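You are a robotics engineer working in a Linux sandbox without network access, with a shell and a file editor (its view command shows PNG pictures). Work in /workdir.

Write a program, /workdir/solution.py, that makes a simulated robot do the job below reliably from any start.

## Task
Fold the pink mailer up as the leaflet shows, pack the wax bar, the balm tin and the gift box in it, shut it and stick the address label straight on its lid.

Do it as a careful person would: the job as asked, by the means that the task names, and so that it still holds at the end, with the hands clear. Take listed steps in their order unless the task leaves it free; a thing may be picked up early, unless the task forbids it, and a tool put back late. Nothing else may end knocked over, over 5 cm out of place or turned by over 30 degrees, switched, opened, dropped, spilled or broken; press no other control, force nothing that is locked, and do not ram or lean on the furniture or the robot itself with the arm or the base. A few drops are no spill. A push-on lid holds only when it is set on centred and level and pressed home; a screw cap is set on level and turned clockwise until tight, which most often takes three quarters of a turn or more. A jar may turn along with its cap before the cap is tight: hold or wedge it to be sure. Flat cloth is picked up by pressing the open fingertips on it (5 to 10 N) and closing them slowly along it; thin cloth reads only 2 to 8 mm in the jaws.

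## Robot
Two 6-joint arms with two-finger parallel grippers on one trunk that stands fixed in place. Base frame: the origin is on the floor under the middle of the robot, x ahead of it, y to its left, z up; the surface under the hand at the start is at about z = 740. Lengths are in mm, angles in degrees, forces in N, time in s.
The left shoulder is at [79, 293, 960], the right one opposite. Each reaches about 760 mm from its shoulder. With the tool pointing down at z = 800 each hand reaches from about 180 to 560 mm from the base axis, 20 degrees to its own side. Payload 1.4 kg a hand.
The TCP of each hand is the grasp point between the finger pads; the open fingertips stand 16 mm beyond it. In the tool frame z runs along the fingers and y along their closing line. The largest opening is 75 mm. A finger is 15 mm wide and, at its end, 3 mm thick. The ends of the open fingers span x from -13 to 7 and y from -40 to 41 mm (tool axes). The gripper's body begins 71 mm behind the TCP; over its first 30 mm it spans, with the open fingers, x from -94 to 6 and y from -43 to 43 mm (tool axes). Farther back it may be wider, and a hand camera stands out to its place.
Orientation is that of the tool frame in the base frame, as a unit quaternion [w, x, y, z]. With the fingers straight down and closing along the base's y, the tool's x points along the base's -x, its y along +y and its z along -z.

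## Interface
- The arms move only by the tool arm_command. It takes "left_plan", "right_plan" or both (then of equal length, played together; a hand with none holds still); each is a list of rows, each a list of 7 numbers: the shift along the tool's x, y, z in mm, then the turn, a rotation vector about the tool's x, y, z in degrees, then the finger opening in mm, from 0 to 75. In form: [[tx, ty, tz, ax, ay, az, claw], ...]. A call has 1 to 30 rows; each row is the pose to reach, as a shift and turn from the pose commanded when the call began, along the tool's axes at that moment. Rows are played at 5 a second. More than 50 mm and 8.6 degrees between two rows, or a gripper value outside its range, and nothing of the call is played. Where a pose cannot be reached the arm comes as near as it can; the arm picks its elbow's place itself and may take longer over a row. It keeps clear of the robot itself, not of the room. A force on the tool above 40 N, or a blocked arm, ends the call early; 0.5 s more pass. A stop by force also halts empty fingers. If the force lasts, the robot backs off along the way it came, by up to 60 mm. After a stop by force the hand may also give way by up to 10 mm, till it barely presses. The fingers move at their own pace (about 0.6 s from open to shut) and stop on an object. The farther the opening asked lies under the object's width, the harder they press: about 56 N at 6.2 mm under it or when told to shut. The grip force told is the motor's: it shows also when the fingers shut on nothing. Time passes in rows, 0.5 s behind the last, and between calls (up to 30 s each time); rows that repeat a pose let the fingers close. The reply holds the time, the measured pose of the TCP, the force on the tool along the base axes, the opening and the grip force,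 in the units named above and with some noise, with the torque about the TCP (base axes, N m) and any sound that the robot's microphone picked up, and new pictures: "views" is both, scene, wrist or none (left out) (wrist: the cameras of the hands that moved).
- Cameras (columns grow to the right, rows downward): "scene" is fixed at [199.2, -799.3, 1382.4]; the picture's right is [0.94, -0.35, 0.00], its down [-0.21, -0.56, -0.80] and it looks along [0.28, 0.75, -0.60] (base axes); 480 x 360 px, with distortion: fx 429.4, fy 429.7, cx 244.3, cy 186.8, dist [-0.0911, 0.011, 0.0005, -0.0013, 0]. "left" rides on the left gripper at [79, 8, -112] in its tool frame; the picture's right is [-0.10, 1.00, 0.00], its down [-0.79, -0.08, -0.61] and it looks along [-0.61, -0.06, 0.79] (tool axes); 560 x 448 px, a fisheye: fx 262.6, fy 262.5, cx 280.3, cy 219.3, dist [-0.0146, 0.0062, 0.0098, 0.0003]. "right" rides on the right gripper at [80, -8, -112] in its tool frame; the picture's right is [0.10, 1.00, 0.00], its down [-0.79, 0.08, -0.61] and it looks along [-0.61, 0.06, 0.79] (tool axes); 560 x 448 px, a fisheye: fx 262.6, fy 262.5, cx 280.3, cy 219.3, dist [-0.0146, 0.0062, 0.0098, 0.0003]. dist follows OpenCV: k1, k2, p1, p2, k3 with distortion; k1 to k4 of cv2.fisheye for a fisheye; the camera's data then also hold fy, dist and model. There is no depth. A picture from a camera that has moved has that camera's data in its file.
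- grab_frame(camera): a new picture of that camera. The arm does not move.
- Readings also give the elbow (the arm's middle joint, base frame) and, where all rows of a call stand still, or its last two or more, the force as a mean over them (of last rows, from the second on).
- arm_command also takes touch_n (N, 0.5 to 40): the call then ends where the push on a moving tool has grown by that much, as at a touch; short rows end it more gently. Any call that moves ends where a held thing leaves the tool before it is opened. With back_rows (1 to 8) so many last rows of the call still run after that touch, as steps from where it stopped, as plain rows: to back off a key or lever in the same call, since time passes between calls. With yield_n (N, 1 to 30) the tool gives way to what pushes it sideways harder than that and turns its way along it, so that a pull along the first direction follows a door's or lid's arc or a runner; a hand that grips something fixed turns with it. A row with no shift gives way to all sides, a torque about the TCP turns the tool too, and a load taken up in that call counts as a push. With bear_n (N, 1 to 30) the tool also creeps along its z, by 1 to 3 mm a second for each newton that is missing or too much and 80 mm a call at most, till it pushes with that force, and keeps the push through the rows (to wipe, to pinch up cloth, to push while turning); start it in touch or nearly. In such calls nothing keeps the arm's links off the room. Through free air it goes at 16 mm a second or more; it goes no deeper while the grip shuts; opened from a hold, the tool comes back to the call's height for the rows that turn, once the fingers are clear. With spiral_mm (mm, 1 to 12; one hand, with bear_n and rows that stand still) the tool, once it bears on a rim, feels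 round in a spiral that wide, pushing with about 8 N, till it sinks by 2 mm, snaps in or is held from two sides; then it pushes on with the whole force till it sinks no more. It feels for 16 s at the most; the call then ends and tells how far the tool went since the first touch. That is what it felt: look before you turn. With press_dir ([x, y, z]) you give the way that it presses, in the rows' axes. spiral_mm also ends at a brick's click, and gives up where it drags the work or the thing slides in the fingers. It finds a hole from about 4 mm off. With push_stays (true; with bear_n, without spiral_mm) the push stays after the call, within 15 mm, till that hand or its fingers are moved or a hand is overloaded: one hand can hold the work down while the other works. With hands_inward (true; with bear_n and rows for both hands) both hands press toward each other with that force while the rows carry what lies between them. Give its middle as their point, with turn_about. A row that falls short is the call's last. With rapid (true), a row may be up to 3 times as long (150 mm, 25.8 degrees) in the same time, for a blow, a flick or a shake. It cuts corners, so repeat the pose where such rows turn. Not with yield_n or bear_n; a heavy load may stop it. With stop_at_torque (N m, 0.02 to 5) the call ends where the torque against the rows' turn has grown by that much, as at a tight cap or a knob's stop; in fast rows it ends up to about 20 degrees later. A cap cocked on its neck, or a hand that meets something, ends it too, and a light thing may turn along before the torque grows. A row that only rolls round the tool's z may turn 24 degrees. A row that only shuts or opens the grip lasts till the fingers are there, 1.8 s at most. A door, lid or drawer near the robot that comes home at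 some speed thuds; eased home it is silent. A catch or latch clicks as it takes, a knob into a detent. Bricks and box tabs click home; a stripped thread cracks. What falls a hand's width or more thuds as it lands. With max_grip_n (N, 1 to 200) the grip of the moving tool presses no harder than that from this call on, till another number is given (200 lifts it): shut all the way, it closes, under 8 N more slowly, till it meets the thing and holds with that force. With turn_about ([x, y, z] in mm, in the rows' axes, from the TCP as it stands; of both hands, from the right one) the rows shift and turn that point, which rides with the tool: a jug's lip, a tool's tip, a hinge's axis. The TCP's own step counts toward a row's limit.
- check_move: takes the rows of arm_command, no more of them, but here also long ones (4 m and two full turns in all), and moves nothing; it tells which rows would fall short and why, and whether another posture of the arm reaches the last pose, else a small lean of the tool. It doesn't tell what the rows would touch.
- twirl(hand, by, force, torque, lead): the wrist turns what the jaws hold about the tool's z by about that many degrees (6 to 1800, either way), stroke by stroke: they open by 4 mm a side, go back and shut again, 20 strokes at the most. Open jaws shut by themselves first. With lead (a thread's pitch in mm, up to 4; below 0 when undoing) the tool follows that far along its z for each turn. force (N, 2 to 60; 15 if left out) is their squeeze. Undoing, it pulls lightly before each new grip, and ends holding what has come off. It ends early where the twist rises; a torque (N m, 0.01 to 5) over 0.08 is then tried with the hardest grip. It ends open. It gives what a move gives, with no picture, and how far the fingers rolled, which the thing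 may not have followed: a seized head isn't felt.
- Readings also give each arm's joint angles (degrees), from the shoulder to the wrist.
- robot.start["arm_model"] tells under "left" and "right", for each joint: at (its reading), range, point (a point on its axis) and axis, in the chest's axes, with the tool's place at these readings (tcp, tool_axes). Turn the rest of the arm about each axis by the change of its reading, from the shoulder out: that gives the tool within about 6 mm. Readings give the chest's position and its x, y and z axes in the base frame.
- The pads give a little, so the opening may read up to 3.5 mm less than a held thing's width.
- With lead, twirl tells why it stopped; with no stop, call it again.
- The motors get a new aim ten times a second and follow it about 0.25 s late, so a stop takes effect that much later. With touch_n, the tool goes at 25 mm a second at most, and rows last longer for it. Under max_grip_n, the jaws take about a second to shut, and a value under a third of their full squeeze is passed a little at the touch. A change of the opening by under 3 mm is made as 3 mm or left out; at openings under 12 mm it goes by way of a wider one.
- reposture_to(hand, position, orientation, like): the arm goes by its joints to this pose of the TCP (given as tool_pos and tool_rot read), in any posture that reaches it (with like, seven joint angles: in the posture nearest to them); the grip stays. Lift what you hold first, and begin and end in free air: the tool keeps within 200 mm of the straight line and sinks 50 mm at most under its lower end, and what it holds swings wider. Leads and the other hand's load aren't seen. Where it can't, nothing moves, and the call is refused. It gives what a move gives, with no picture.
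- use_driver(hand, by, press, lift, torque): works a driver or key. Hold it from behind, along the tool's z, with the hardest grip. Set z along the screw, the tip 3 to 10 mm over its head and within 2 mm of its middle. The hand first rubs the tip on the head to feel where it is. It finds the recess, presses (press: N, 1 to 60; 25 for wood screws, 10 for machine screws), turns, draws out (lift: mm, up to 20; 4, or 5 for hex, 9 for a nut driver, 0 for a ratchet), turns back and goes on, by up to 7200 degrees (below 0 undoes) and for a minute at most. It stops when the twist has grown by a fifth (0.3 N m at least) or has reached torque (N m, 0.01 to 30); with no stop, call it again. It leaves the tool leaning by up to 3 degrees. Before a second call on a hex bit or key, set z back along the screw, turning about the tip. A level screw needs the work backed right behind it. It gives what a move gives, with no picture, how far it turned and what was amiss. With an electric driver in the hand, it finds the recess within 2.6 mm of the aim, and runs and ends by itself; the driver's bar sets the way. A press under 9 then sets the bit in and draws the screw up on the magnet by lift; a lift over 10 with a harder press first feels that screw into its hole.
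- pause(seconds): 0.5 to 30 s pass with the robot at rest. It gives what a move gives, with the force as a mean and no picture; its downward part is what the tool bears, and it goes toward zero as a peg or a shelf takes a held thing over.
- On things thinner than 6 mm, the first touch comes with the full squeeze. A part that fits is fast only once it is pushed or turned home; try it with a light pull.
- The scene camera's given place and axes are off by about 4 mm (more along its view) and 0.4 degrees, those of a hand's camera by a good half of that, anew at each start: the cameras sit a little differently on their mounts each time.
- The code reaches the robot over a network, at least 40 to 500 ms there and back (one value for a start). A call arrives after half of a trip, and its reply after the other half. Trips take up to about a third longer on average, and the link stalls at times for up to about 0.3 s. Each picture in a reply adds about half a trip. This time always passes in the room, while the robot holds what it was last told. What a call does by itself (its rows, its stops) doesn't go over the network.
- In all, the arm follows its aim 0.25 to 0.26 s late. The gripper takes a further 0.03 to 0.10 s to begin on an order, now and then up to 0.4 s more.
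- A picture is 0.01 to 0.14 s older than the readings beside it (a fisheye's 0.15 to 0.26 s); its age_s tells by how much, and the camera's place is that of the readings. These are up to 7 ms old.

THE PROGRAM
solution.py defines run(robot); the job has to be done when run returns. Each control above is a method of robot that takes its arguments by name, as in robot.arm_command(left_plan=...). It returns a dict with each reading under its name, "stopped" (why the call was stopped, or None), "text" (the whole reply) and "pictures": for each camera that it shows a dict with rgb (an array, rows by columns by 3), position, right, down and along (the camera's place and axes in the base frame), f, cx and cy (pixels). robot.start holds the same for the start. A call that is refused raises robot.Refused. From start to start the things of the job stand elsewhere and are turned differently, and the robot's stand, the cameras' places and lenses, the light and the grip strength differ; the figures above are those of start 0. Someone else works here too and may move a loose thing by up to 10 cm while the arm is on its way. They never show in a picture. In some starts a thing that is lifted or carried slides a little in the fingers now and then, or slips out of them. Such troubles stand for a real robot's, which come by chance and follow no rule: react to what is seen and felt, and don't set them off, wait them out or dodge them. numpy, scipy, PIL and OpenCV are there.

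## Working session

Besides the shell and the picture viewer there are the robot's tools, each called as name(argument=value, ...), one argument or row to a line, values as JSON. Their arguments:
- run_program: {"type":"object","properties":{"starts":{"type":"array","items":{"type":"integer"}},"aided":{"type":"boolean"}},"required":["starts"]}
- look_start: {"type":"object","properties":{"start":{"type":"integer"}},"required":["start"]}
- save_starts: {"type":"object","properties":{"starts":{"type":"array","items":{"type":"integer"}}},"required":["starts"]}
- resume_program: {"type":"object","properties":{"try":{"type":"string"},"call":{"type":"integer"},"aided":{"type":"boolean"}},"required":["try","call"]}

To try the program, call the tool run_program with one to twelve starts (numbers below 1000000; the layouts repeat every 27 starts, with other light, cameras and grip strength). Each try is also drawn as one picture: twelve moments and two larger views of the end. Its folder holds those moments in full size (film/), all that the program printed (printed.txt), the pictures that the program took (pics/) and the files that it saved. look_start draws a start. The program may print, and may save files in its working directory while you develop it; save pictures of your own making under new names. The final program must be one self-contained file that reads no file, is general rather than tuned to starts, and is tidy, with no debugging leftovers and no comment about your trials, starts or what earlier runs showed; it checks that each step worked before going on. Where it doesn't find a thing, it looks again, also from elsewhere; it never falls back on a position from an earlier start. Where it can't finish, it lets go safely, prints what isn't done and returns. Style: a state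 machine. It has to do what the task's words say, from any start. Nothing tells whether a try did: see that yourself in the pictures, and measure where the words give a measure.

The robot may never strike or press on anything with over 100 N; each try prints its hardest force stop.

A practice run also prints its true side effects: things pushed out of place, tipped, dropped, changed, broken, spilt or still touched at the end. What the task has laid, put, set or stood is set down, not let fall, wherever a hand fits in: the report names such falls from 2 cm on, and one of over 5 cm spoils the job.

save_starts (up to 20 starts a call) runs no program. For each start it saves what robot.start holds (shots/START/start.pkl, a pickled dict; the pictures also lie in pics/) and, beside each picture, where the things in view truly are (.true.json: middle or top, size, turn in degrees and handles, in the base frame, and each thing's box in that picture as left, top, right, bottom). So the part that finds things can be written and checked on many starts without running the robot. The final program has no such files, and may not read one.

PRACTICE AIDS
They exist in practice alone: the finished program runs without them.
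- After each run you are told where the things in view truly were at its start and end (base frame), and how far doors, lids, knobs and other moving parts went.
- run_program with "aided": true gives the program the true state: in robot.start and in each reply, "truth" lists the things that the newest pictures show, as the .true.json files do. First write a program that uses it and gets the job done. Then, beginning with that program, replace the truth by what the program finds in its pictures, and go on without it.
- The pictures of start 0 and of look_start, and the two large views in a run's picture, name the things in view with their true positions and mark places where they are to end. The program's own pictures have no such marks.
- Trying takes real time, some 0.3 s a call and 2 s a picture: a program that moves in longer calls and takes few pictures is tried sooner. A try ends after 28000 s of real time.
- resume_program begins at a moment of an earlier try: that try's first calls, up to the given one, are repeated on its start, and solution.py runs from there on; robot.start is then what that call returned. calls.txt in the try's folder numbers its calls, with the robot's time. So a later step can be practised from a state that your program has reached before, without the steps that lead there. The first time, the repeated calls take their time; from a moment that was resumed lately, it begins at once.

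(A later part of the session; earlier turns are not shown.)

```bash
cd /workdir && cmp solution.py bak/final_149.py && echo same && wc solution.py && cat src/60_fold*
```

```text
same
  2644  15717 131554 solution.py

# ---------------------------------------------------------------- folding

TOE = np.array([-6.0, 0.0, 15.2])       # the fingertip's corner on its slanted side
HEEL = np.array([6.0, 0.0, 15.2])       # and that on its straight side
PALM = np.array([6.0, 0.0, -71.0])      # the edge of the hand's body between the fingers
CREASE_TORQUE = 1.2                     # N mm for each mm of a crease that is being folded
PIN_FORCE = 23
FRONT_PEAK = 146                        # creased so far, the front wall stays upright
EAR_PEAK = 135
ROLLING = np.transpose([                # a side wall's roll; the finger's radius and lean, the opening, the effort
    (10, 48, 45, 0, 1), (25, 48, 45, 60, 1), (45, 48, 40, 72, 1), (70, 47, 33, 74, 1),
    (95, 46, 22, 66, 1), (120, 46, 10, 53, 1), (142, 47, 2, 42, 0.6)])


def springs_back_to(angle):
    return 0.56 * max(angle - 12.5, 0)


class Flap:
    """A flat flap, and how a finger raises it: one corner of its tip lifts the edge, the other slips in under it.

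    A row holds the flap's angle, the finger's distance from the crease, the hand's twist, pitch and lean,
    the share of the force that acts along the flap, and the opening.
    """

    def __init__(self, name, across, yaw, length, force, *rows):
        self.name, self.across, self.yaw, self.length, self.force = name, across, yaw, length, force
        self.finger = np.sign(np.cross(Z, PANELS[name][2]) @ turn(Z, yaw)[:3, 1])
        self.table = 0.0        # the height at which the finger has felt the table
        lift = atan2(7.5, length)
        self.landing = (0, length + 8, -8, 0, 6, 0, 60)
        self.lifting = [(0.7 * lift, length, -8, 25, 6, 1, 60), (lift, length, -8, 35, 35, 1, 60),
                        (lift, length, 8, 35, 35, 0.9, 60)]
        self.rows = rows


def front_wall(arm):
    return Flap("front", arm.side * 45, -arm.side * 90, WALL, 9.0,
                (20, 65, 8, 38, 38, 0.9, 60), (35, 62, 4, 40, 38, 0.6, 60), (50, 58, 0, 42, 35, 0.3, 60),
                (70, 54, 0, 45, 25, 0, 30))


def back_ear(arm):
    return Flap(arm.name + " back ear", 82, 0, EAR, 5.5,
                (22, 51.5, 8, 35, 38, 0.65, 60), (38, 49, 4, 35, 38, 0.45, 60), (55, 44, 0, 35, 32, 0.15, 60),
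                (75, 38, 0, 25, 20, 0, 30), *[(angle, 36, 0, 20, 10, 0, 20) for angle in (95, 115, EAR_PEAK)])


def side_wall(arm):
    return Flap(arm.name + " outer", 0, 0, SIDE_FLAP, 4.2,
                (11, 133, 8, 35, 42, 0.8, 60), (19, 127, 4, 30, 55, 0.4, 60), (28, 115, 0, 25, 65, 0, 50),
                (40, 100, 0, 25, 65, 0, 50), (55, 96, 0, 25, 58, 0, 50),
                *[(angle, 96, 0, 25, 50, 0, 60) for angle in (70, 85, 96)])


def finished_wall(arm):
    return {f"{arm.name} {part}": 90 for part in ("outer", "top", "inner", "front ear", "back ear")}


class Folder(Finder):

    def along(self, *direction):
        return self.box[:3, :3] @ direction

    def on_panel(self, name, angle, radius, across, **others):
        """A point on a panel's outer face at some fold, the way out from the crease, and the way it folds."""
        _, point, axis, _ = PANELS[name]
        at = panel_poses(self.box, {**self.angles, **others, name: angle})[name]
        out = np.cross(Z, axis)
        return apply(at, point + across * np.abs(axis) + radius * out - CARD / 2 * Z), at[:3, :3] @ out, at[:3, 2]

    def pushing(self, name, angle, radius, across, attitude, opening=None, edgewise=0.0, effort=1.0, **others):
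        """The stop at which a hand holds a panel at an angle, against its crease."""
        point, out, onward = self.on_panel(name, angle, radius, across, **others)
        _, _, axis, outline = PANELS[name]
        force = effort * CREASE_TORQUE * np.ptp(outline @ axis) * min(angle / 12.5, 1) / radius
        return Stop(pose(point, self.box[:3, :3]) @ attitude, opening, force * onward - edgewise * out,
                    {**others, name: angle})

    def pin(self, arm, places):
        """Hold the mailer down with the open fingertips."""
        def way(y, yaw, pitch):
            return [Stop(self.hand((51, arm.side * y, CARD + 7 * sin(pitch)), -arm.side * yaw, pitch), 60)]

        stop, = way(*self.roomiest(arm, way, places, (90, 65, 45), (45, 35, 25, 15, 8)))
        self.reach(arm, self.reachable(arm, shift(z=80) @ stop.tool), stop.opening)
        self.move(arm, stop)
        self.press(arm, -PIN_FORCE * Z)
        arm.holding = "floor"

    def unpin(self, *arms, rise=90.0):
        for arm in arms:
            arm.holding = None
        self.together({arm: [Stop(arm.tool), shift(z=8) @ arm.tool] for arm in arms}, stride=3)
        self.together({arm: [self.reachable(arm, shift(z=rise) @ arm.goal)] for arm in arms})

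    def drag(self, target):
        """Slide the flat blank with the fingertips of both hands."""
        def hold(arm, box, yaw, y, lean):
            return box @ hand_pose((0, arm.side * y, CARD + 2), -arm.side * yaw, 12, arm.side * lean)

        ways, holds = {}, {}
        for arm in self.arms:
            choice = self.roomiest(arm, lambda *choice: [Stop(hold(arm, box, *choice), 0) for box in (self.box, target)],
                                   (15, 45, 70), (140, 120, 105), (0, 15))
            first, last, holds[arm] = [hold(arm, box, *choice) for box in (self.box, target, pose())]
            self.reach(arm, shift(z=40) @ first, 0)
            way = apply(last, TIP) - apply(first, TIP)
            push = 3.7 * way / max(np.linalg.norm(way), 4) - 7 * Z
            ways[arm] = [first, *[Stop(first, push=-7 * Z)] * 2, Stop(first, push=push), Stop(last, push=push)]
        self.together(ways, stride=8, twist=2)
        self.steer({arm: way[-1:] * 4 for arm, way in ways.items()}, leeway=40)
        left, right = [apply(arm.tool, TIP) for arm in self.arms]
        self.box = on_table(*left[:2], atan2(*(left - right)[1::-1]) - 90) @ shift(y=-apply(holds[self.left], TIP)[1])
        self.note('dragged')
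        self.unpin(*self.arms)

    def slide(self, arm, target):
        """Move the blank by its raised front wall."""
        wall = self.angles["front"]

        def way(pitch):
            upright = hand_pose((-HALF_DEPTH, arm.side * 30, 45), -arm.side * 90, pitch)
            return [Stop(self.box @ turn(Y, wall - 90, PANELS["front"][1]) @ upright, 36, angles={"front": wall})]

        grasp, = way(*self.roomiest(arm, way, (30, 20, 40)))
        self.reach(arm, grasp.tool @ shift(z=-45), 36)
        self.move(arm, grasp)
        self.grip(arm, 0, max_grip_n=45)
        self.holds(arm, "front", 1, 5)
        self.carry(target)
        self.let_go(arm)

    def under(self, flap, angle, radius, twist, pitch, lean, share, opening, effort=1.0, down=0.0):
        """The stop of a hand for a row of a flap."""
        attitude = hand_pose((0, 0, flap.table), flap.yaw + flap.finger * twist, pitch, -flap.finger * lean,
                             TOE + flap.finger * opening / 2 * Y)
        stop = self.pushing(flap.name, angle, radius, flap.across, attitude, opening,
                            share * flap.force * (1 + 0.12 * min(self.attempt, 2)), effort)
        stop.push -= down * Z
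        return stop

    def scoop(self, arm, flap):
        """Fold a flap up from the table; where it stands ajar, the finger joins its way there."""
        raised, pinning = self.angles.get(flap.name, 0), self.other(arm)
        if flap.length * sin(raised) < 8:
            self.lift_edge(arm, flap)
            rows = flap.rows
        else:
            rows = [(*row[:5], 0.7 * row[5], row[6], row[0] > raised)
                    for row in (flap.lifting[-1], *flap.rows) if row[0] > 0.7 * raised - 5]
            beside = self.under(flap, rows[0][0], flap.length + 12, *rows[0][2:5], 0, rows[0][6], 0)
            self.reach(arm, self.reachable(arm, shift(z=20) @ beside.tool), beside.opening)
            self.move(arm, beside)
        self.together({arm: [self.under(flap, *row) for row in rows],
                       pinning: [Stop(pinning.goal, push=pinning.push * (row[5], row[5], 1)) for row in rows]},
                      stride=5 + flap.length / 50)
        self.note('over')

    def lift_edge(self, arm, flap):
        """Feel for the table beside a flat flap, push against its edge, and lift it by friction."""
        def toe():
            """How far the fingertip's corner is beyond the flap's edge, and how high."""
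            edge, out, _ = self.on_panel(flap.name, 0, flap.length, flap.across)
            return np.array([out, Z]) @ (apply(arm.tool, TOE + flap.finger * arm.width / 2 * Y) - edge)

        beside = self.under(flap, *flap.landing)
        self.reach(arm, self.reachable(arm, shift(z=40) @ beside.tool), beside.opening)
        self.move(arm, beside, stride=15)
        self.press(arm, -5 * Z)
        if toe()[1] < -8 and not DRY:
            self.table_edge += 15
            raise Trouble("the finger finds no table beside the blank")
        flap.table = np.clip(toe()[1], -5, 6)
        self.press(self.other(arm), max(flap.force - 5.5, 0) * self.on_panel(flap.name, 0, 0, 0)[1] - PIN_FORCE * Z)
        self.move(arm, *[self.under(flap, 0, flap.length - 1, -8, 0, 6, share, 60, down=down) for share, down in (
            (0.3, 5), (0.6, 5), (0.8, 4.5), (1, 4), (1, 3), (1, 2), (1, 2))], stride=3)
        self.note(('toe', round(float(flap.table), 1), *toe().round(1).tolist()))
        if not -20 < toe()[0] < 7.5:
            raise Trouble(f"the finger does not bear on the {flap.name}")
        self.move(arm, *[self.under(flap, *row) for row in flap.lifting], stride=4, twist=2)
        self.note('under')
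        if -toe()[0] > (25 if flap.length > WALL else 45):
            raise Trouble(f"the {flap.name} has slipped off the finger")

    def raise_front(self, arm):
        flap = front_wall(arm)
        self.scoop(arm, flap)
        effort = 1.0
        for angle, tolerance in ((90, 6), (110, 6), (127, 8), (FRONT_PEAK, 2)):
            stop, onward = self.under(flap, angle, 50, 0, 45, 10, 0, 20, effort), self.on_panel("front", angle, 0, 0)[2]
            self.move(arm, stop, stride=6)
            self.note(('front', angle, round(effort, 1)))
            self.insist([arm], onward, 9, tolerance)
            effort *= arm.push @ onward / (stop.push @ onward)
        self.note('peak')
        self.call("pause", seconds=4)
        self.move(arm, *[self.under(flap, angle, 50, 0, 45, 10, 0, 20, 0) for angle in (120, 95, 72)], stride=10)
        self.angles.update({"front": springs_back_to(FRONT_PEAK), "left front ear": -13, "right front ear": -13})
        self.move(arm, shift(z=45) @ arm.goal)

    def fold_front_ear(self, arm):
        """Sweep in an ear that stands free in the air, with the inner face of a finger."""
        name, tilt = arm.name + " front ear", -self.angles["front"]

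        def stop(pitch, wedge, angle, radius, opening=24, effort=1.0):
            attitude = turn(Y, -tilt) @ hand_pose((0, 0, 0), 0, pitch - tilt, -arm.side * wedge, HEEL + arm.side * opening / 2 * Y)
            result = self.pushing(name, angle, radius, -85, attitude, opening, 0, effort)
            result.angles = {name: max(angle, 0)}
            return result

        def way(pitch, wedge):
            wedge = max(wedge, pitch + 10)      # else the other finger catches on the wall
            first = min(self.angles.get(name, 0) - 9, -10)
            return [stop(pitch, wedge, first, EAR + 6, 24, 0), stop(pitch, wedge, first, EAR - 6, 24, 0),
                    stop(pitch, wedge, 10, EAR - 9), stop(pitch, wedge, 35, EAR - 13),
                    *[stop(pitch, np.interp(angle, (35, 95), (wedge, 5)), angle, EAR - 15) for angle in steps(35, EAR_PEAK, 20)]]

        pitch, wedge = self.roomiest(arm, way, (20, 10, 30, 0, 40), (50, 40))
        stops = way(pitch, wedge)
        self.reach(arm, pose(self.along(0, arm.side * 15, 10)) @ stops[0].tool, 24)
        self.move(arm, *stops, stride=8)
        self.note('swept')
        self.insist([arm], self.on_panel(name, EAR_PEAK, 0, 0)[2], 5)
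        self.call("pause", seconds=5)
        rest = springs_back_to(EAR_PEAK)
        self.move(arm, *[stop(pitch, 10, angle, EAR - 15, 40, 0) for angle in steps(EAR_PEAK, rest - 12, 20)], stride=12)
        self.angles[name] = rest
        self.move(arm, Stop(arm.goal @ shift(z=-50), angles={name: rest}))

    def fold_flat_ear(self, arm):
        flap = back_ear(arm)
        self.scoop(arm, flap)
        self.insist([arm], self.on_panel(flap.name, EAR_PEAK, 0, 0)[2], 5)
        self.move(arm, *[self.under(flap, angle, 36, 0, 20, 10, 0, 30, 0) for angle in (115, 90, 62)], stride=10)
        self.angles[flap.name] = springs_back_to(EAR_PEAK)
        self.move(arm, arm.goal @ shift(z=-45))

    def on_ear(self, arm, wall, angle, opening=None, down=0.0):
        """The stop of a hand that holds a wall's ear by the faces, at an angle of that wall."""
        _, point, axis, _ = PANELS[wall]
        return Stop(self.box @ turn(axis, angle - 90, point) @ arm.upright, opening, -down * Z,
                    {wall: angle, f"{arm.name} {wall} ear": 90})

    def take_ear(self, arm, wall):
        """Straddle an ear, however it splays, bring it square and grip it."""
        def way(pitch):
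            arm.upright = hand_pose((x, arm.side * EAR_AT, z), 0, pitch)
            grasp = self.on_ear(arm, wall, self.angles.get(wall, 0), 24)
            upright = [self.on_ear(arm, wall, 89, 0)] * (wall == "front")
            return [*[Stop(pose(part * splay) @ grasp.tool @ shift(z=-back), 40, angles=grasp.angles)
                      for part, back in ((0.8, 40), (0.6, 0))], grasp, *upright]

        x, z, pitches = (28, 33, range(50, 121, 5)) if wall == "back" else (-25, 36, range(15, 41, 5))
        splay = self.along(0, arm.side * EAR * cos(self.angles[f"{arm.name} {wall} ear"]), 0)
        above, astride, grasp, *_ = way(*self.roomiest(arm, way, pitches))
        self.reach(arm, above.tool, above.opening)
        self.move(arm, astride, grasp)
        self.grip(arm, 0, max_grip_n=45)
        self.note('gripped')
        self.holds(arm, "ear", 1, 5)

    def heave(self, arm, wall, angle, down):
        """Turn a wall by the ear that a hand holds, as far as the hand has room."""
        first = self.on_ear(arm, wall, self.angles.get(wall, 0))
        arm.upright = arm.upright @ inverse(first.tool) @ arm.goal
        stops = [self.on_ear(arm, wall, part, None, down) for part in steps(first.angles[wall], angle, 3)]
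        stops[1:] = itertools.takewhile(lambda stop: self.leeway(arm, [stop]) > 4, stops[1:])
        self.move(arm, *stops, twist=4)
        self.angles.update(stops[-1].angles)
        self.note(('heaved', round(self.angles[wall])))
        return self.angles[wall]

    def carry(self, target):
        """Move the mailer by what the hands hold of it."""
        change, lift, self.box = target @ inverse(self.box), shift(z=5), target
        self.together({arm: [lift @ arm.tool, lift @ change @ arm.tool, Stop(change @ arm.tool, push=-2 * Z)]
                       if arm.holding else [arm.goal, self.lookout(arm), self.lookout(arm)]
                       for arm in self.arms}, stride=10, twist=2)
        self.note('carried')

    def hold_ears(self, arm):
        """Stand the fingertips on the floor, and shut them on the ends of both ears of a side."""
        ears = {f"{arm.name} {part}": angle for part, angle in (("front ear", 90), ("back ear", 90), ("outer", 30))}
        outside, astride, low = [self.hand((15, arm.side * y, z), 0, 33) for y, z in ((94, 25), (EAR_AT, 20), (EAR_AT, 6))]
        self.reach(arm, outside @ shift(z=-65), 36)
        self.move(arm, Stop(outside, angles=ears), Stop(astride, 12), stride=12)
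        self.move(arm, Stop(astride, 7), low, Stop(low, push=-7 * Z), stride=4)
        self.grip(arm, 0, max_grip_n=45)
        self.note('shut')
        self.holds(arm, "ears", 1, 6)
        self.press(arm, -12 * Z)
        self.note('firm')

    def holds(self, arm, part, least, most):
        """Check by the opening that the fingers have shut on as much card as they should."""
        arm.holding = part if least <= arm.width <= most or DRY else None
        if not arm.holding:
            raise Trouble(f"the {arm.name} hand has shut on {arm.width:.0f} mm")

    def let_go(self, arm, opening=36, rise=45):
        if arm.holding == "floor":
            return self.unpin(arm)
        arm.holding = None
        self.move(arm, Stop(arm.tool))
        arm.contact = TIP
        self.grip(arm, opening)
        self.move(arm, self.reachable(arm, arm.goal @ shift(z=-rise)))

    def raise_side(self, arm):
        flap = side_wall(arm)
        self.scoop(arm, flap)
        self.move(arm, *[self.under(flap, angle, radius, 0, 25, 60, 0, 60, 0)
                         for angle, radius in ((80, 100), (60, 100), (38, 105), (35, 160))])
        self.angles[flap.name] = springs_back_to(93)

    def roll_side(self, arm):
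        """Roll a side wall down over the ears with one finger while the other backs it."""
        side = arm.name

        def stop(outer, roll, pitch=48, most=45):
            top = np.interp(roll, (0, 25, 100, 160), (0, 13, 65, 80))
            radius, lean, opening, effort = [np.interp(roll, ROLLING[0], values) for values in ROLLING[1:]]
            attitude = hand_pose((0, 0, 0), 0, np.interp(outer, (45, 90), (pitch, 48)),
                                 -arm.side * min(lean + 0.6 * (90 - outer), np.interp(outer, (45, 90), (most, 45))),
                                 (5, -arm.side * opening / 2, 15.2))
            return self.pushing(side + " inner", roll - top, radius, 28, attitude, opening, 0, effort * (roll > rolled),
                                **{side + " outer": outer, side + " top": top})

        def way(*attitude):
            first = stop(raised - 10, 0.8 * rolled, *attitude)
            beside = pose(self.along(0, arm.side * (45 - attitude[1]) / 2.5, 0)) @ first.tool
            return [Stop(beside @ shift(z=-45), first.opening), Stop(beside, angles=first.angles), first,
                    *[stop(outer, rolled + 10, *attitude) for outer in steps(raised, 90, 20)]]

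        raised, rolled = self.angles[side + " outer"], min(self.rolled(arm), 110)
        above, *stops = way(*self.roomiest(arm, way, (48, 32, 16), (45, 32, 20)))
        self.reach(arm, above.tool, above.opening)
        self.move(arm, *stops, stride=12)
        self.note('upright')
        self.move(arm, *[stop(90, roll) for roll in ROLLING[0] if roll > rolled + 12], stride=6)
        self.note('rolled')

    def rolled(self, arm):
        return max(sum(self.angles.get(f"{arm.name} {part}", 0) for part in ("top", "inner")), 0)

    def lock(self, *names):
        self.locked.update(names)
        self.angles.update(dict.fromkeys(names, 90))

    def astride(self, arm, opening):
        """The stop of a hand that has a rolled wall between its fingers and its palm on top."""
        return Stop(self.hand((34, arm.side * (95 - opening / 2), 20), 0, 50), opening, -3 * Z, finished_wall(arm))

    def square_wall(self, arm):
        arm.contact = PALM
        self.move(arm, self.astride(arm, 38), stride=4)
        with suppress(Stopped):
            self.press(arm, -24 * Z)
            self.note('squared')
            self.press(arm, -3 * Z)
        for _ in range(2):
            with suppress(Stopped):
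                return self.move(arm, self.astride(arm, 12), stride=2)

    def pinch_wall(self, arm, load, opening):
        """Pinch the rolled wall flat and rock it down, so that its tabs find their slots."""
        self.press(arm, -load * Z)
        self.grip(arm, opening, max_grip_n=45)
        if not 6 < arm.width < 30 and not DRY:
            raise Trouble(f"the {arm.name} wall is not between the fingers")
        for aside, down in ((0, 16), (2, 25), (-2, 23), (0, 26)):
            if self.clicks < 2:
                self.press(arm, self.along(0, aside, -down))
        self.note('pinched')
        self.clicks += 2 * DRY

    def press_tabs(self, arm):
        """Pinch the wall hard, or just so far that its tabs stand over their slots, till both click; then press it home."""
        for load, opening in ((4, 0), (4, 9.3), (4, 10.2), (4, 8.5), (10, 7), (6, 9.8)) * 2:
            try:
                if self.clicks < 2:
                    self.pinch_wall(arm, load, opening)
                self.grip(arm, max(arm.width + 3, 16))
                self.press(arm, -22 * Z)
            except Stopped:         # a jolt; the wall would unroll if it were let go now
                self.move(arm, self.astride(arm, 16), stride=3)
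                continue
            self.note(load)
            if self.clicks >= 2:
                return

    def keep_wall(self, arm):
        """Take a wall that has clicked home by its faces."""
        grasp = self.hand((30, arm.side * 89.8, 36), 0, 40)
        if np.linalg.norm(difference(arm.goal, grasp)) > 60:
            self.reach(arm, grasp @ shift(z=-70), 36)
        self.move(arm, Stop(arm.tool), grasp, stride=6)
        arm.contact = TIP
        self.grip(arm, 0, max_grip_n=45)
        self.press(arm, -8 * Z)
        self.holds(arm, "wall", 6, 12)
```

```bash
cd /workdir && cat src/90_states*
```

```text
# ---------------------------------------------------------------- the states

ROOM_TO_ROLL = block((-70, 70), (-245, 245), (50, 110))
ROOM_TO_SHUT = block((-70, 100), (-200, 200), (50, 110))
ROOM_TO_PICK = block((-60, 60), (-52, 52), (70, 250))


class Machine(Labeller):
    """Each state does one step of the job, checks it, and gives the next state.

    A state that raises Trouble is entered again after the hands have made room and looked anew.
    """

    TRIES = 5

    def work(self):
        state, failures = self.finding_the_mailer, Counter()
        while state:
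            if state not in (self.making_room, self.giving_up):
                self.step = state
            stage = self.step, len(self.packed)
            self.attempt = failures[stage]
            try:
                state = state()
                self.reached(state)
            except Exception as trouble:        # also a refused call, or a fit that fails
                log(*traceback.format_exc().splitlines()[-6:] * (not isinstance(trouble, Trouble)))
                if isinstance(trouble, Slipped):
                    self.left.held, self.right.held = {}, {}
                print(f"Trouble while {self.step.__name__.replace('_', ' ')}: {trouble}.")
                failures[stage] += 1
                state = self.making_room if failures[stage] < self.TRIES else self.giving_up

    def back_off(self, arm):
        """Ease off, open the fingers and draw a hand out of the mailer."""
        arm.holding = None
        if apply(arm.tool, TIP)[2] < TABLE_Z + 165 or arm.width < 70:
            self.let_go(arm, np.clip(arm.width + 12, 36, 75))
            self.move(arm, self.reachable(arm, shift(z=40) @ arm.goal))

    def making_room(self):
        idle = [arm for arm in self.arms if not (arm.holding and arm.width > 0.8) and not arm.held]
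        for arm in idle:
            self.back_off(arm)
        if self.step != self.finding_the_mailer:
            self.inspect(*idle, unsure=self.touched)
        return self.step

    def giving_up(self):
        print(f"Not done: {self.step.__name__.replace('_', ' ')}, and the steps after it.")
        for arm in self.arms:
            with suppress(Exception):
                for _, held in arm.held.values():
                    self.move(arm, shift(z=TRAY_Z - (arm.tool @ held)[2, 3]) @ arm.goal, stride=6)
            with suppress(Exception):
                self.back_off(arm)
                self.move(arm, self.reachable(arm, shift(y=arm.side * 50, z=80) @ arm.goal))
        return None

    def expect(self, name, least, most=180):
        if not least <= self.angles.get(name, 0) <= most:
            raise Trouble(f"the {name} stands at {self.angles.get(name, 0):.0f} degrees")

    def lacks(self, name, least):
        return self.angles.get(name, 0) < least

    def best_place(self, works=(), room=None, wares=(), yaws=(0,), nearest=0):
        """The handiest place at which the mailer, a room round it and the hands at their stops keep clear of things.

        It leaves room to pack the wares. Also tells whether the present place will do as well.
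        """
        boards = mailer_solids(self.box, self.angles)
        taken = {**self.things, **{ware: (ROOM_TO_PICK, pose(self.wares[ware][:3, 3])) for ware in wares}}
        works = [*works, *[(self.left, Stop(self.over_place(ware, inverse(ware.hold), rise, 8), 56))
                           for ware in wares for rise in (0, 90)]]

        def leeway(change, least):
            if change is not changes[0]:
                moved = {name: (solid, change @ at) for name, (solid, at) in boards.items()}
                least = 2 * gap(moved, taken, least / 2 + 1)[0] - 2
                if least < -4 and gap(moved, self.things, 0)[0] < -1:
                    return -60
                if room:
                    least = 2 * gap({"room": (room, change @ self.box)}, self.things, least / 2 + 1)[0] - 2
            for arm, stop in works:
                if least > -20:
                    hand = arm_solids(arm, change @ stop.tool, stop.opening)
                    least = gap(hand, self.things, gap(hand, PLATFORM, least + 5)[0] - 5)[0]
            return least

        places = np.array([self.box] + [on_table(x, y, yaw) for x in range(350, 471, 10) if x >= nearest
                                        for y in range(-170, 120, 8) for yaw in yaws])
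        changes = list(places @ inverse(self.box))
        ease = np.min([[18] * len(places)] + [arm.margin(changes @ stop.tool) + 4 for arm, stop in works], 0) * 1.0
        x, y = places[:, :2, 3].T
        costs = 2 * np.abs(x - 420) + np.abs(y + 10) + 6 * np.abs([heading(place) for place in places])
        best = None
        for i in np.argsort((costs - 30 * ease)[1:]) + 1:
            if best is None or costs[i] - 30 * ease[i] < costs[best] - 30 * ease[best]:
                ease[i] = leeway(changes[i], ease[i])
                best = min(i, best or i, key=lambda k: costs[k] - 30 * ease[k])
        present = leeway(changes[0], ease[0])
        log('   place', np.r_[places[best, :2, 3], heading(places[best]), present, ease[best]].round())
        return places[best], present > min(ease[best], 14) - 4 and x[0] >= nearest - 5

    def place_for(self, arm, flap, **limits):
        rows = [flap.landing, flap.lifting[1], *flap.rows[:4]]
        return self.best_place([(arm, self.under(flap, *row)) for row in rows], **limits)

    def centre_mailer(self, room, wares=()):
        """Carry the mailer, which the hands hold, to its best place."""
        target, _ = self.best_place(room=room, wares=wares)
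        if np.abs(difference(self.box, target) * (1, 1, 0, 0, 0, 4)).max() > 12:
            self.carry(target)

    def shift_mailer(self):
        """Move the open mailer by a side wall, if it is in the way or out of place."""
        self.inspect(*self.arms)
        target, _ = self.best_place(room=ROOM_TO_SHUT, wares=[ware for ware in set(WARES) - self.packed if not self.in_mailer(ware)])
        if np.abs(difference(self.box, target) * (1, 0.7, 0, 0, 0, 3.5)).max() > 14:
            self.take_wall(self.right)
            self.carry(target)
            self.let_go(self.right)
            self.inspect(*self.arms)

    def make_way(self, arm, flap):
        """Bring the blank to where a hand can raise a flap, and pin it with the other hand."""
        other = self.other(arm)
        if arm.holding:
            self.let_go(arm)
            self.inspect(*self.arms)
        target, will_do = self.place_for(arm, flap, yaws=(0, arm.side * 8, arm.side * 16))
        if not will_do:
            if other.holding:
                self.let_go(other)
            self.slide(self.right, target)
            self.inspect(*self.arms)
        self.keep_pinned(other)

    def keep_pinned(self, arm, places=(35, 20)):
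        if not arm.holding:
            self.pin(arm, places)
            self.inspect(self.other(arm))

    def ensure(self, arm, name, least, fold):
        """Make a fold unless it is there, and check it."""
        if self.lacks(name, least):
            fold(arm)
            self.inspect(arm, unsure=[name])
        self.expect(name, least)

    def finding_the_mailer(self):
        self.find_mailer()
        self.calibrate()
        self.table_edge = self.box[0, 3] - 142
        stand, clarity = find_stand([self.sight(arm) for arm in self.arms], self.box)
        log('stand', stand[:2, 3], heading(stand), clarity)
        if clarity > 0.25:
            self.things["leaflet"] = STAND, stand
        return self.finding_the_other_things

    def finding_the_other_things(self):
        self.find_wares(WARES)
        x, y = self.wares[GIFT][:2, 3] - self.wares[TIN][:2, 3]
        self.things["tray"] = TRAY, on_table(*self.wares[WAX][:2, 3], atan2(y, x))
        self.find_label()
        return self.placing_the_blank

    def placing_the_blank(self):
        """The finger needs some table in front of the blank, so this comes no nearer than it was laid."""
        self.inspect(*self.arms)
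        for _ in range(4):
            target, will_do = self.place_for(self.right, front_wall(self.right), nearest=min(self.table_edge + 140, 470))
            if will_do and abs(heading(self.box)) < 12:
                return self.raising_the_front_wall
            self.drag(target)
            self.inspect(*self.arms)
        raise Trouble("the blank does not come along")

    def raising_the_front_wall(self):
        if self.attempt and self.left.holding and self.lacks("front", 5):
            self.let_go(self.left)
            return self.placing_the_blank
        self.keep_pinned(self.left, ((22, 35, 10)[self.attempt % 3], 35))
        self.ensure(self.right, "front", 73, self.raise_front)
        self.let_go(self.left)
        self.inspect(self.left)
        return self.folding_the_right_ears

    def fold_ears(self, arm):
        self.make_way(arm, back_ear(arm))
        self.ensure(arm, arm.name + " front ear", 58, self.fold_front_ear)
        self.ensure(arm, arm.name + " back ear", 58, self.fold_flat_ear)

    def folding_the_right_ears(self):
        self.fold_ears(self.right)
        return self.folding_the_left_ears

    def folding_the_left_ears(self):
        self.fold_ears(self.left)
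        return self.raising_the_left_side

    def fold_side(self, arm):
        if self.lacks(arm.name + " outer", 22):
            self.make_way(arm, side_wall(arm))
        self.ensure(arm, arm.name + " outer", 22, self.raise_side)

    def raising_the_left_side(self):
        self.fold_side(self.left)
        return self.raising_the_right_side

    def raising_the_right_side(self):
        self.fold_side(self.right)
        self.let_go(self.left)
        self.inspect(self.left)
        return self.raising_the_back_wall

    def raising_the_back_wall(self):
        """The hands take turns at the back ears; each turns the wall as far as its wrist goes."""
        arm = self.left if self.right.holding else self.right
        other = self.other(arm)
        if not arm.holding:
            self.take_ear(arm, "back")
        if other.holding:
            self.centre_mailer(ROOM_TO_ROLL)
            self.let_go(other)
            self.inspect(other)
        angle = self.heave(arm, "back", 88, 7)
        self.inspect(other, unsure=["back"])
        self.expect("back", angle - 15)
        if angle < 20:
            raise Trouble("the back wall does not come up")
        return self.standing_the_walls_upright if arm is self.left and angle > 86 else self.raising_the_back_wall

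    def standing_the_walls_upright(self):
        """The side walls fit only while the front and back walls lean out a little."""
        if not self.left.holding:
            return self.raising_the_back_wall
        if not 84 < self.angles["front"] < 89:
            self.take_ear(self.right, "front")
            self.heave(self.right, "front", *((89, 3) if self.lacks("front", 86) else (87, 0)))
            self.let_go(self.right)
            self.inspect(self.right, unsure=["front"])
            self.expect("front", 81, 93)
        self.hold_ears(self.right)
        self.let_go(self.left)
        self.inspect(self.left, unsure=["front", "back", "left outer"])
        return self.leaning_the_lid_back

    def leaning_the_lid_back(self):
        if not self.right.holding:
            return self.raising_the_back_wall
        if not self.lacks("lid", -12):
            self.lean_lid(self.left)
            self.inspect(self.left, unsure=["lid"])
        self.expect("lid", -45, -12)
        return self.rolling_the_left_wall

    def finish_wall(self, arm):
        """Roll a side wall in and press it till both its tabs click."""
        if arm.name + " inner" not in self.locked:
            if self.clicks < 2:
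                self.roll_side(arm)
                self.square_wall(arm)
                self.press_tabs(arm)
            if not self.clicks and not DRY:
                raise Trouble("the tabs do not click home")
            self.lock(*finished_wall(arm))
            self.clicks = 0
        if not arm.holding:
            self.keep_wall(arm)

    def rolling_the_left_wall(self):
        if not self.right.holding and "left inner" not in self.locked:
            return self.raising_the_back_wall
        self.finish_wall(self.left)
        if self.right.holding:
            self.let_go(self.right)
        self.inspect(self.right, unsure=["right outer"])
        return self.rolling_the_right_wall

    def rolling_the_right_wall(self):
        if not self.left.holding:
            self.keep_wall(self.left)
            self.inspect(self.right)
        self.finish_wall(self.right)
        self.lock("front", "back")
        self.centre_mailer(ROOM_TO_SHUT, WARES)
        for arm, rise in ((self.right, 100), (self.left, 70)):
            if arm.holding:
                self.let_go(arm, rise=rise)
        return self.packing

    def packing(self):
        if self.attempt and not self.left.held:
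            self.shift_mailer()
            self.count_contents(self.left)
        ware = next((ware for ware in WARES if ware not in self.packed), None)
        if ware is None:
            return self.folding_the_wings
        if not self.left.held:
            self.find_wares([ware], self.wares[ware][:2, 3])
            self.pick(self.left, ware)
        self.inspect(self.right)
        self.put(self.left, ware)
        self.count_contents(self.left)
        if ware not in self.packed:
            raise Trouble(f"the {ware.name} does not lie in its place")
        return self.packing

    def folding_the_wings(self):
        for arm in self.arms:
            if arm.holding:
                self.let_go(arm)
        self.shift_mailer()
        if any(self.lacks(wing, 50) for wing in WINGS):
            self.turn_wings()
            self.inspect(*self.arms, unsure=["lid", *WINGS])
        for wing in WINGS:
            self.expect(wing, 50)
        return self.squaring_the_wings

    def squaring_the_wings(self):
        """Creased far enough, the wings spring back to stand square, and then fit between the side walls."""
        peaks = dict.fromkeys(self.arms, 150 + 3 * min(self.attempt, 2))
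        for least in (86, 85, 84):
            self.squeeze_wings(peaks)
            self.inspect(*self.arms, unsure=["lid", *WINGS])
            if not any(self.lacks(wing, least) for wing in WINGS):
                return self.creasing_the_tuck_flap
            peaks = {arm: peak + 3 * self.lacks(arm.name + " wing", least) for arm, peak in peaks.items()}
        raise Trouble("the wings do not stay square")

    def steady_mailer(self):
        if not self.left.holding:
            self.take_wall(self.left)
            self.inspect(self.right)

    def creasing_the_tuck_flap(self):
        self.steady_mailer()
        if self.lacks("tuck", 50):
            self.crease_tuck(self.right)
            self.inspect(self.right, unsure=["lid", "tuck"])
        self.expect("tuck", 50)
        return self.tucking_the_flap_in

    def tucking_the_flap_in(self):
        if self.left.holding:
            self.let_go(self.left)
        self.inspect(*self.arms, unsure=["lid", "tuck"])
        self.lock(*WINGS)
        if self.lacks("lid", 66):
            self.pinch_ridge(self.right)
            self.lower_ridge(self.right)
            self.push_home(self.right)
            self.inspect(*self.arms, unsure=["lid", "tuck"])
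        self.expect("lid", 66)
        return self.pressing_the_lid_shut

    def pressing_the_lid_shut(self):
        if self.lacks("lid", 66):
            return self.tucking_the_flap_in
        self.ensure(self.right, "lid", 86, self.press_lid)
        return self.taking_the_label

    def taking_the_label(self):
        self.find_label()
        turned = heading(self.box) > 12
        try:
            self.take_label(self.right, -5 if turned else 6)
        except NoRoom:
            if turned:
                raise
            return self.turning_the_mailer
        return self.sticking_the_label_on

    def turning_the_mailer(self):
        """The wrist cannot turn the label far to the right, so the mailer is turned to meet it."""
        self.turn_mailer(20 - heading(self.box))
        self.inspect(*self.arms)
        if heading(self.box) <= 12:
            raise Trouble("the mailer does not turn")
        return self.pressing_the_lid_shut

    def sticking_the_label_on(self):
        if not self.right.held:
            return self.taking_the_label if self.label_on_lid() is None else self.smoothing_the_label
        self.lay_label(self.right)
        return self.smoothing_the_label

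    def smoothing_the_label(self):
        if self.attempt and self.label_on_lid() is None:
            return self.taking_the_label
        self.smooth_label(self.left)
        self.inspect(self.right, self.left)
        offset = self.label_on_lid()
        if offset is None:
            raise Trouble("the label is not on the lid")
        if abs(offset[5]) > 8:
            print(f"Not done: the label sticks {abs(offset[5]):.0f} degrees askew.")
        return self.checking_the_lid

    def checking_the_lid(self):
        self.inspect(*self.arms, unsure=["lid"])
        self.ensure(self.right, "lid", 85, self.press_lid)
        return None
```

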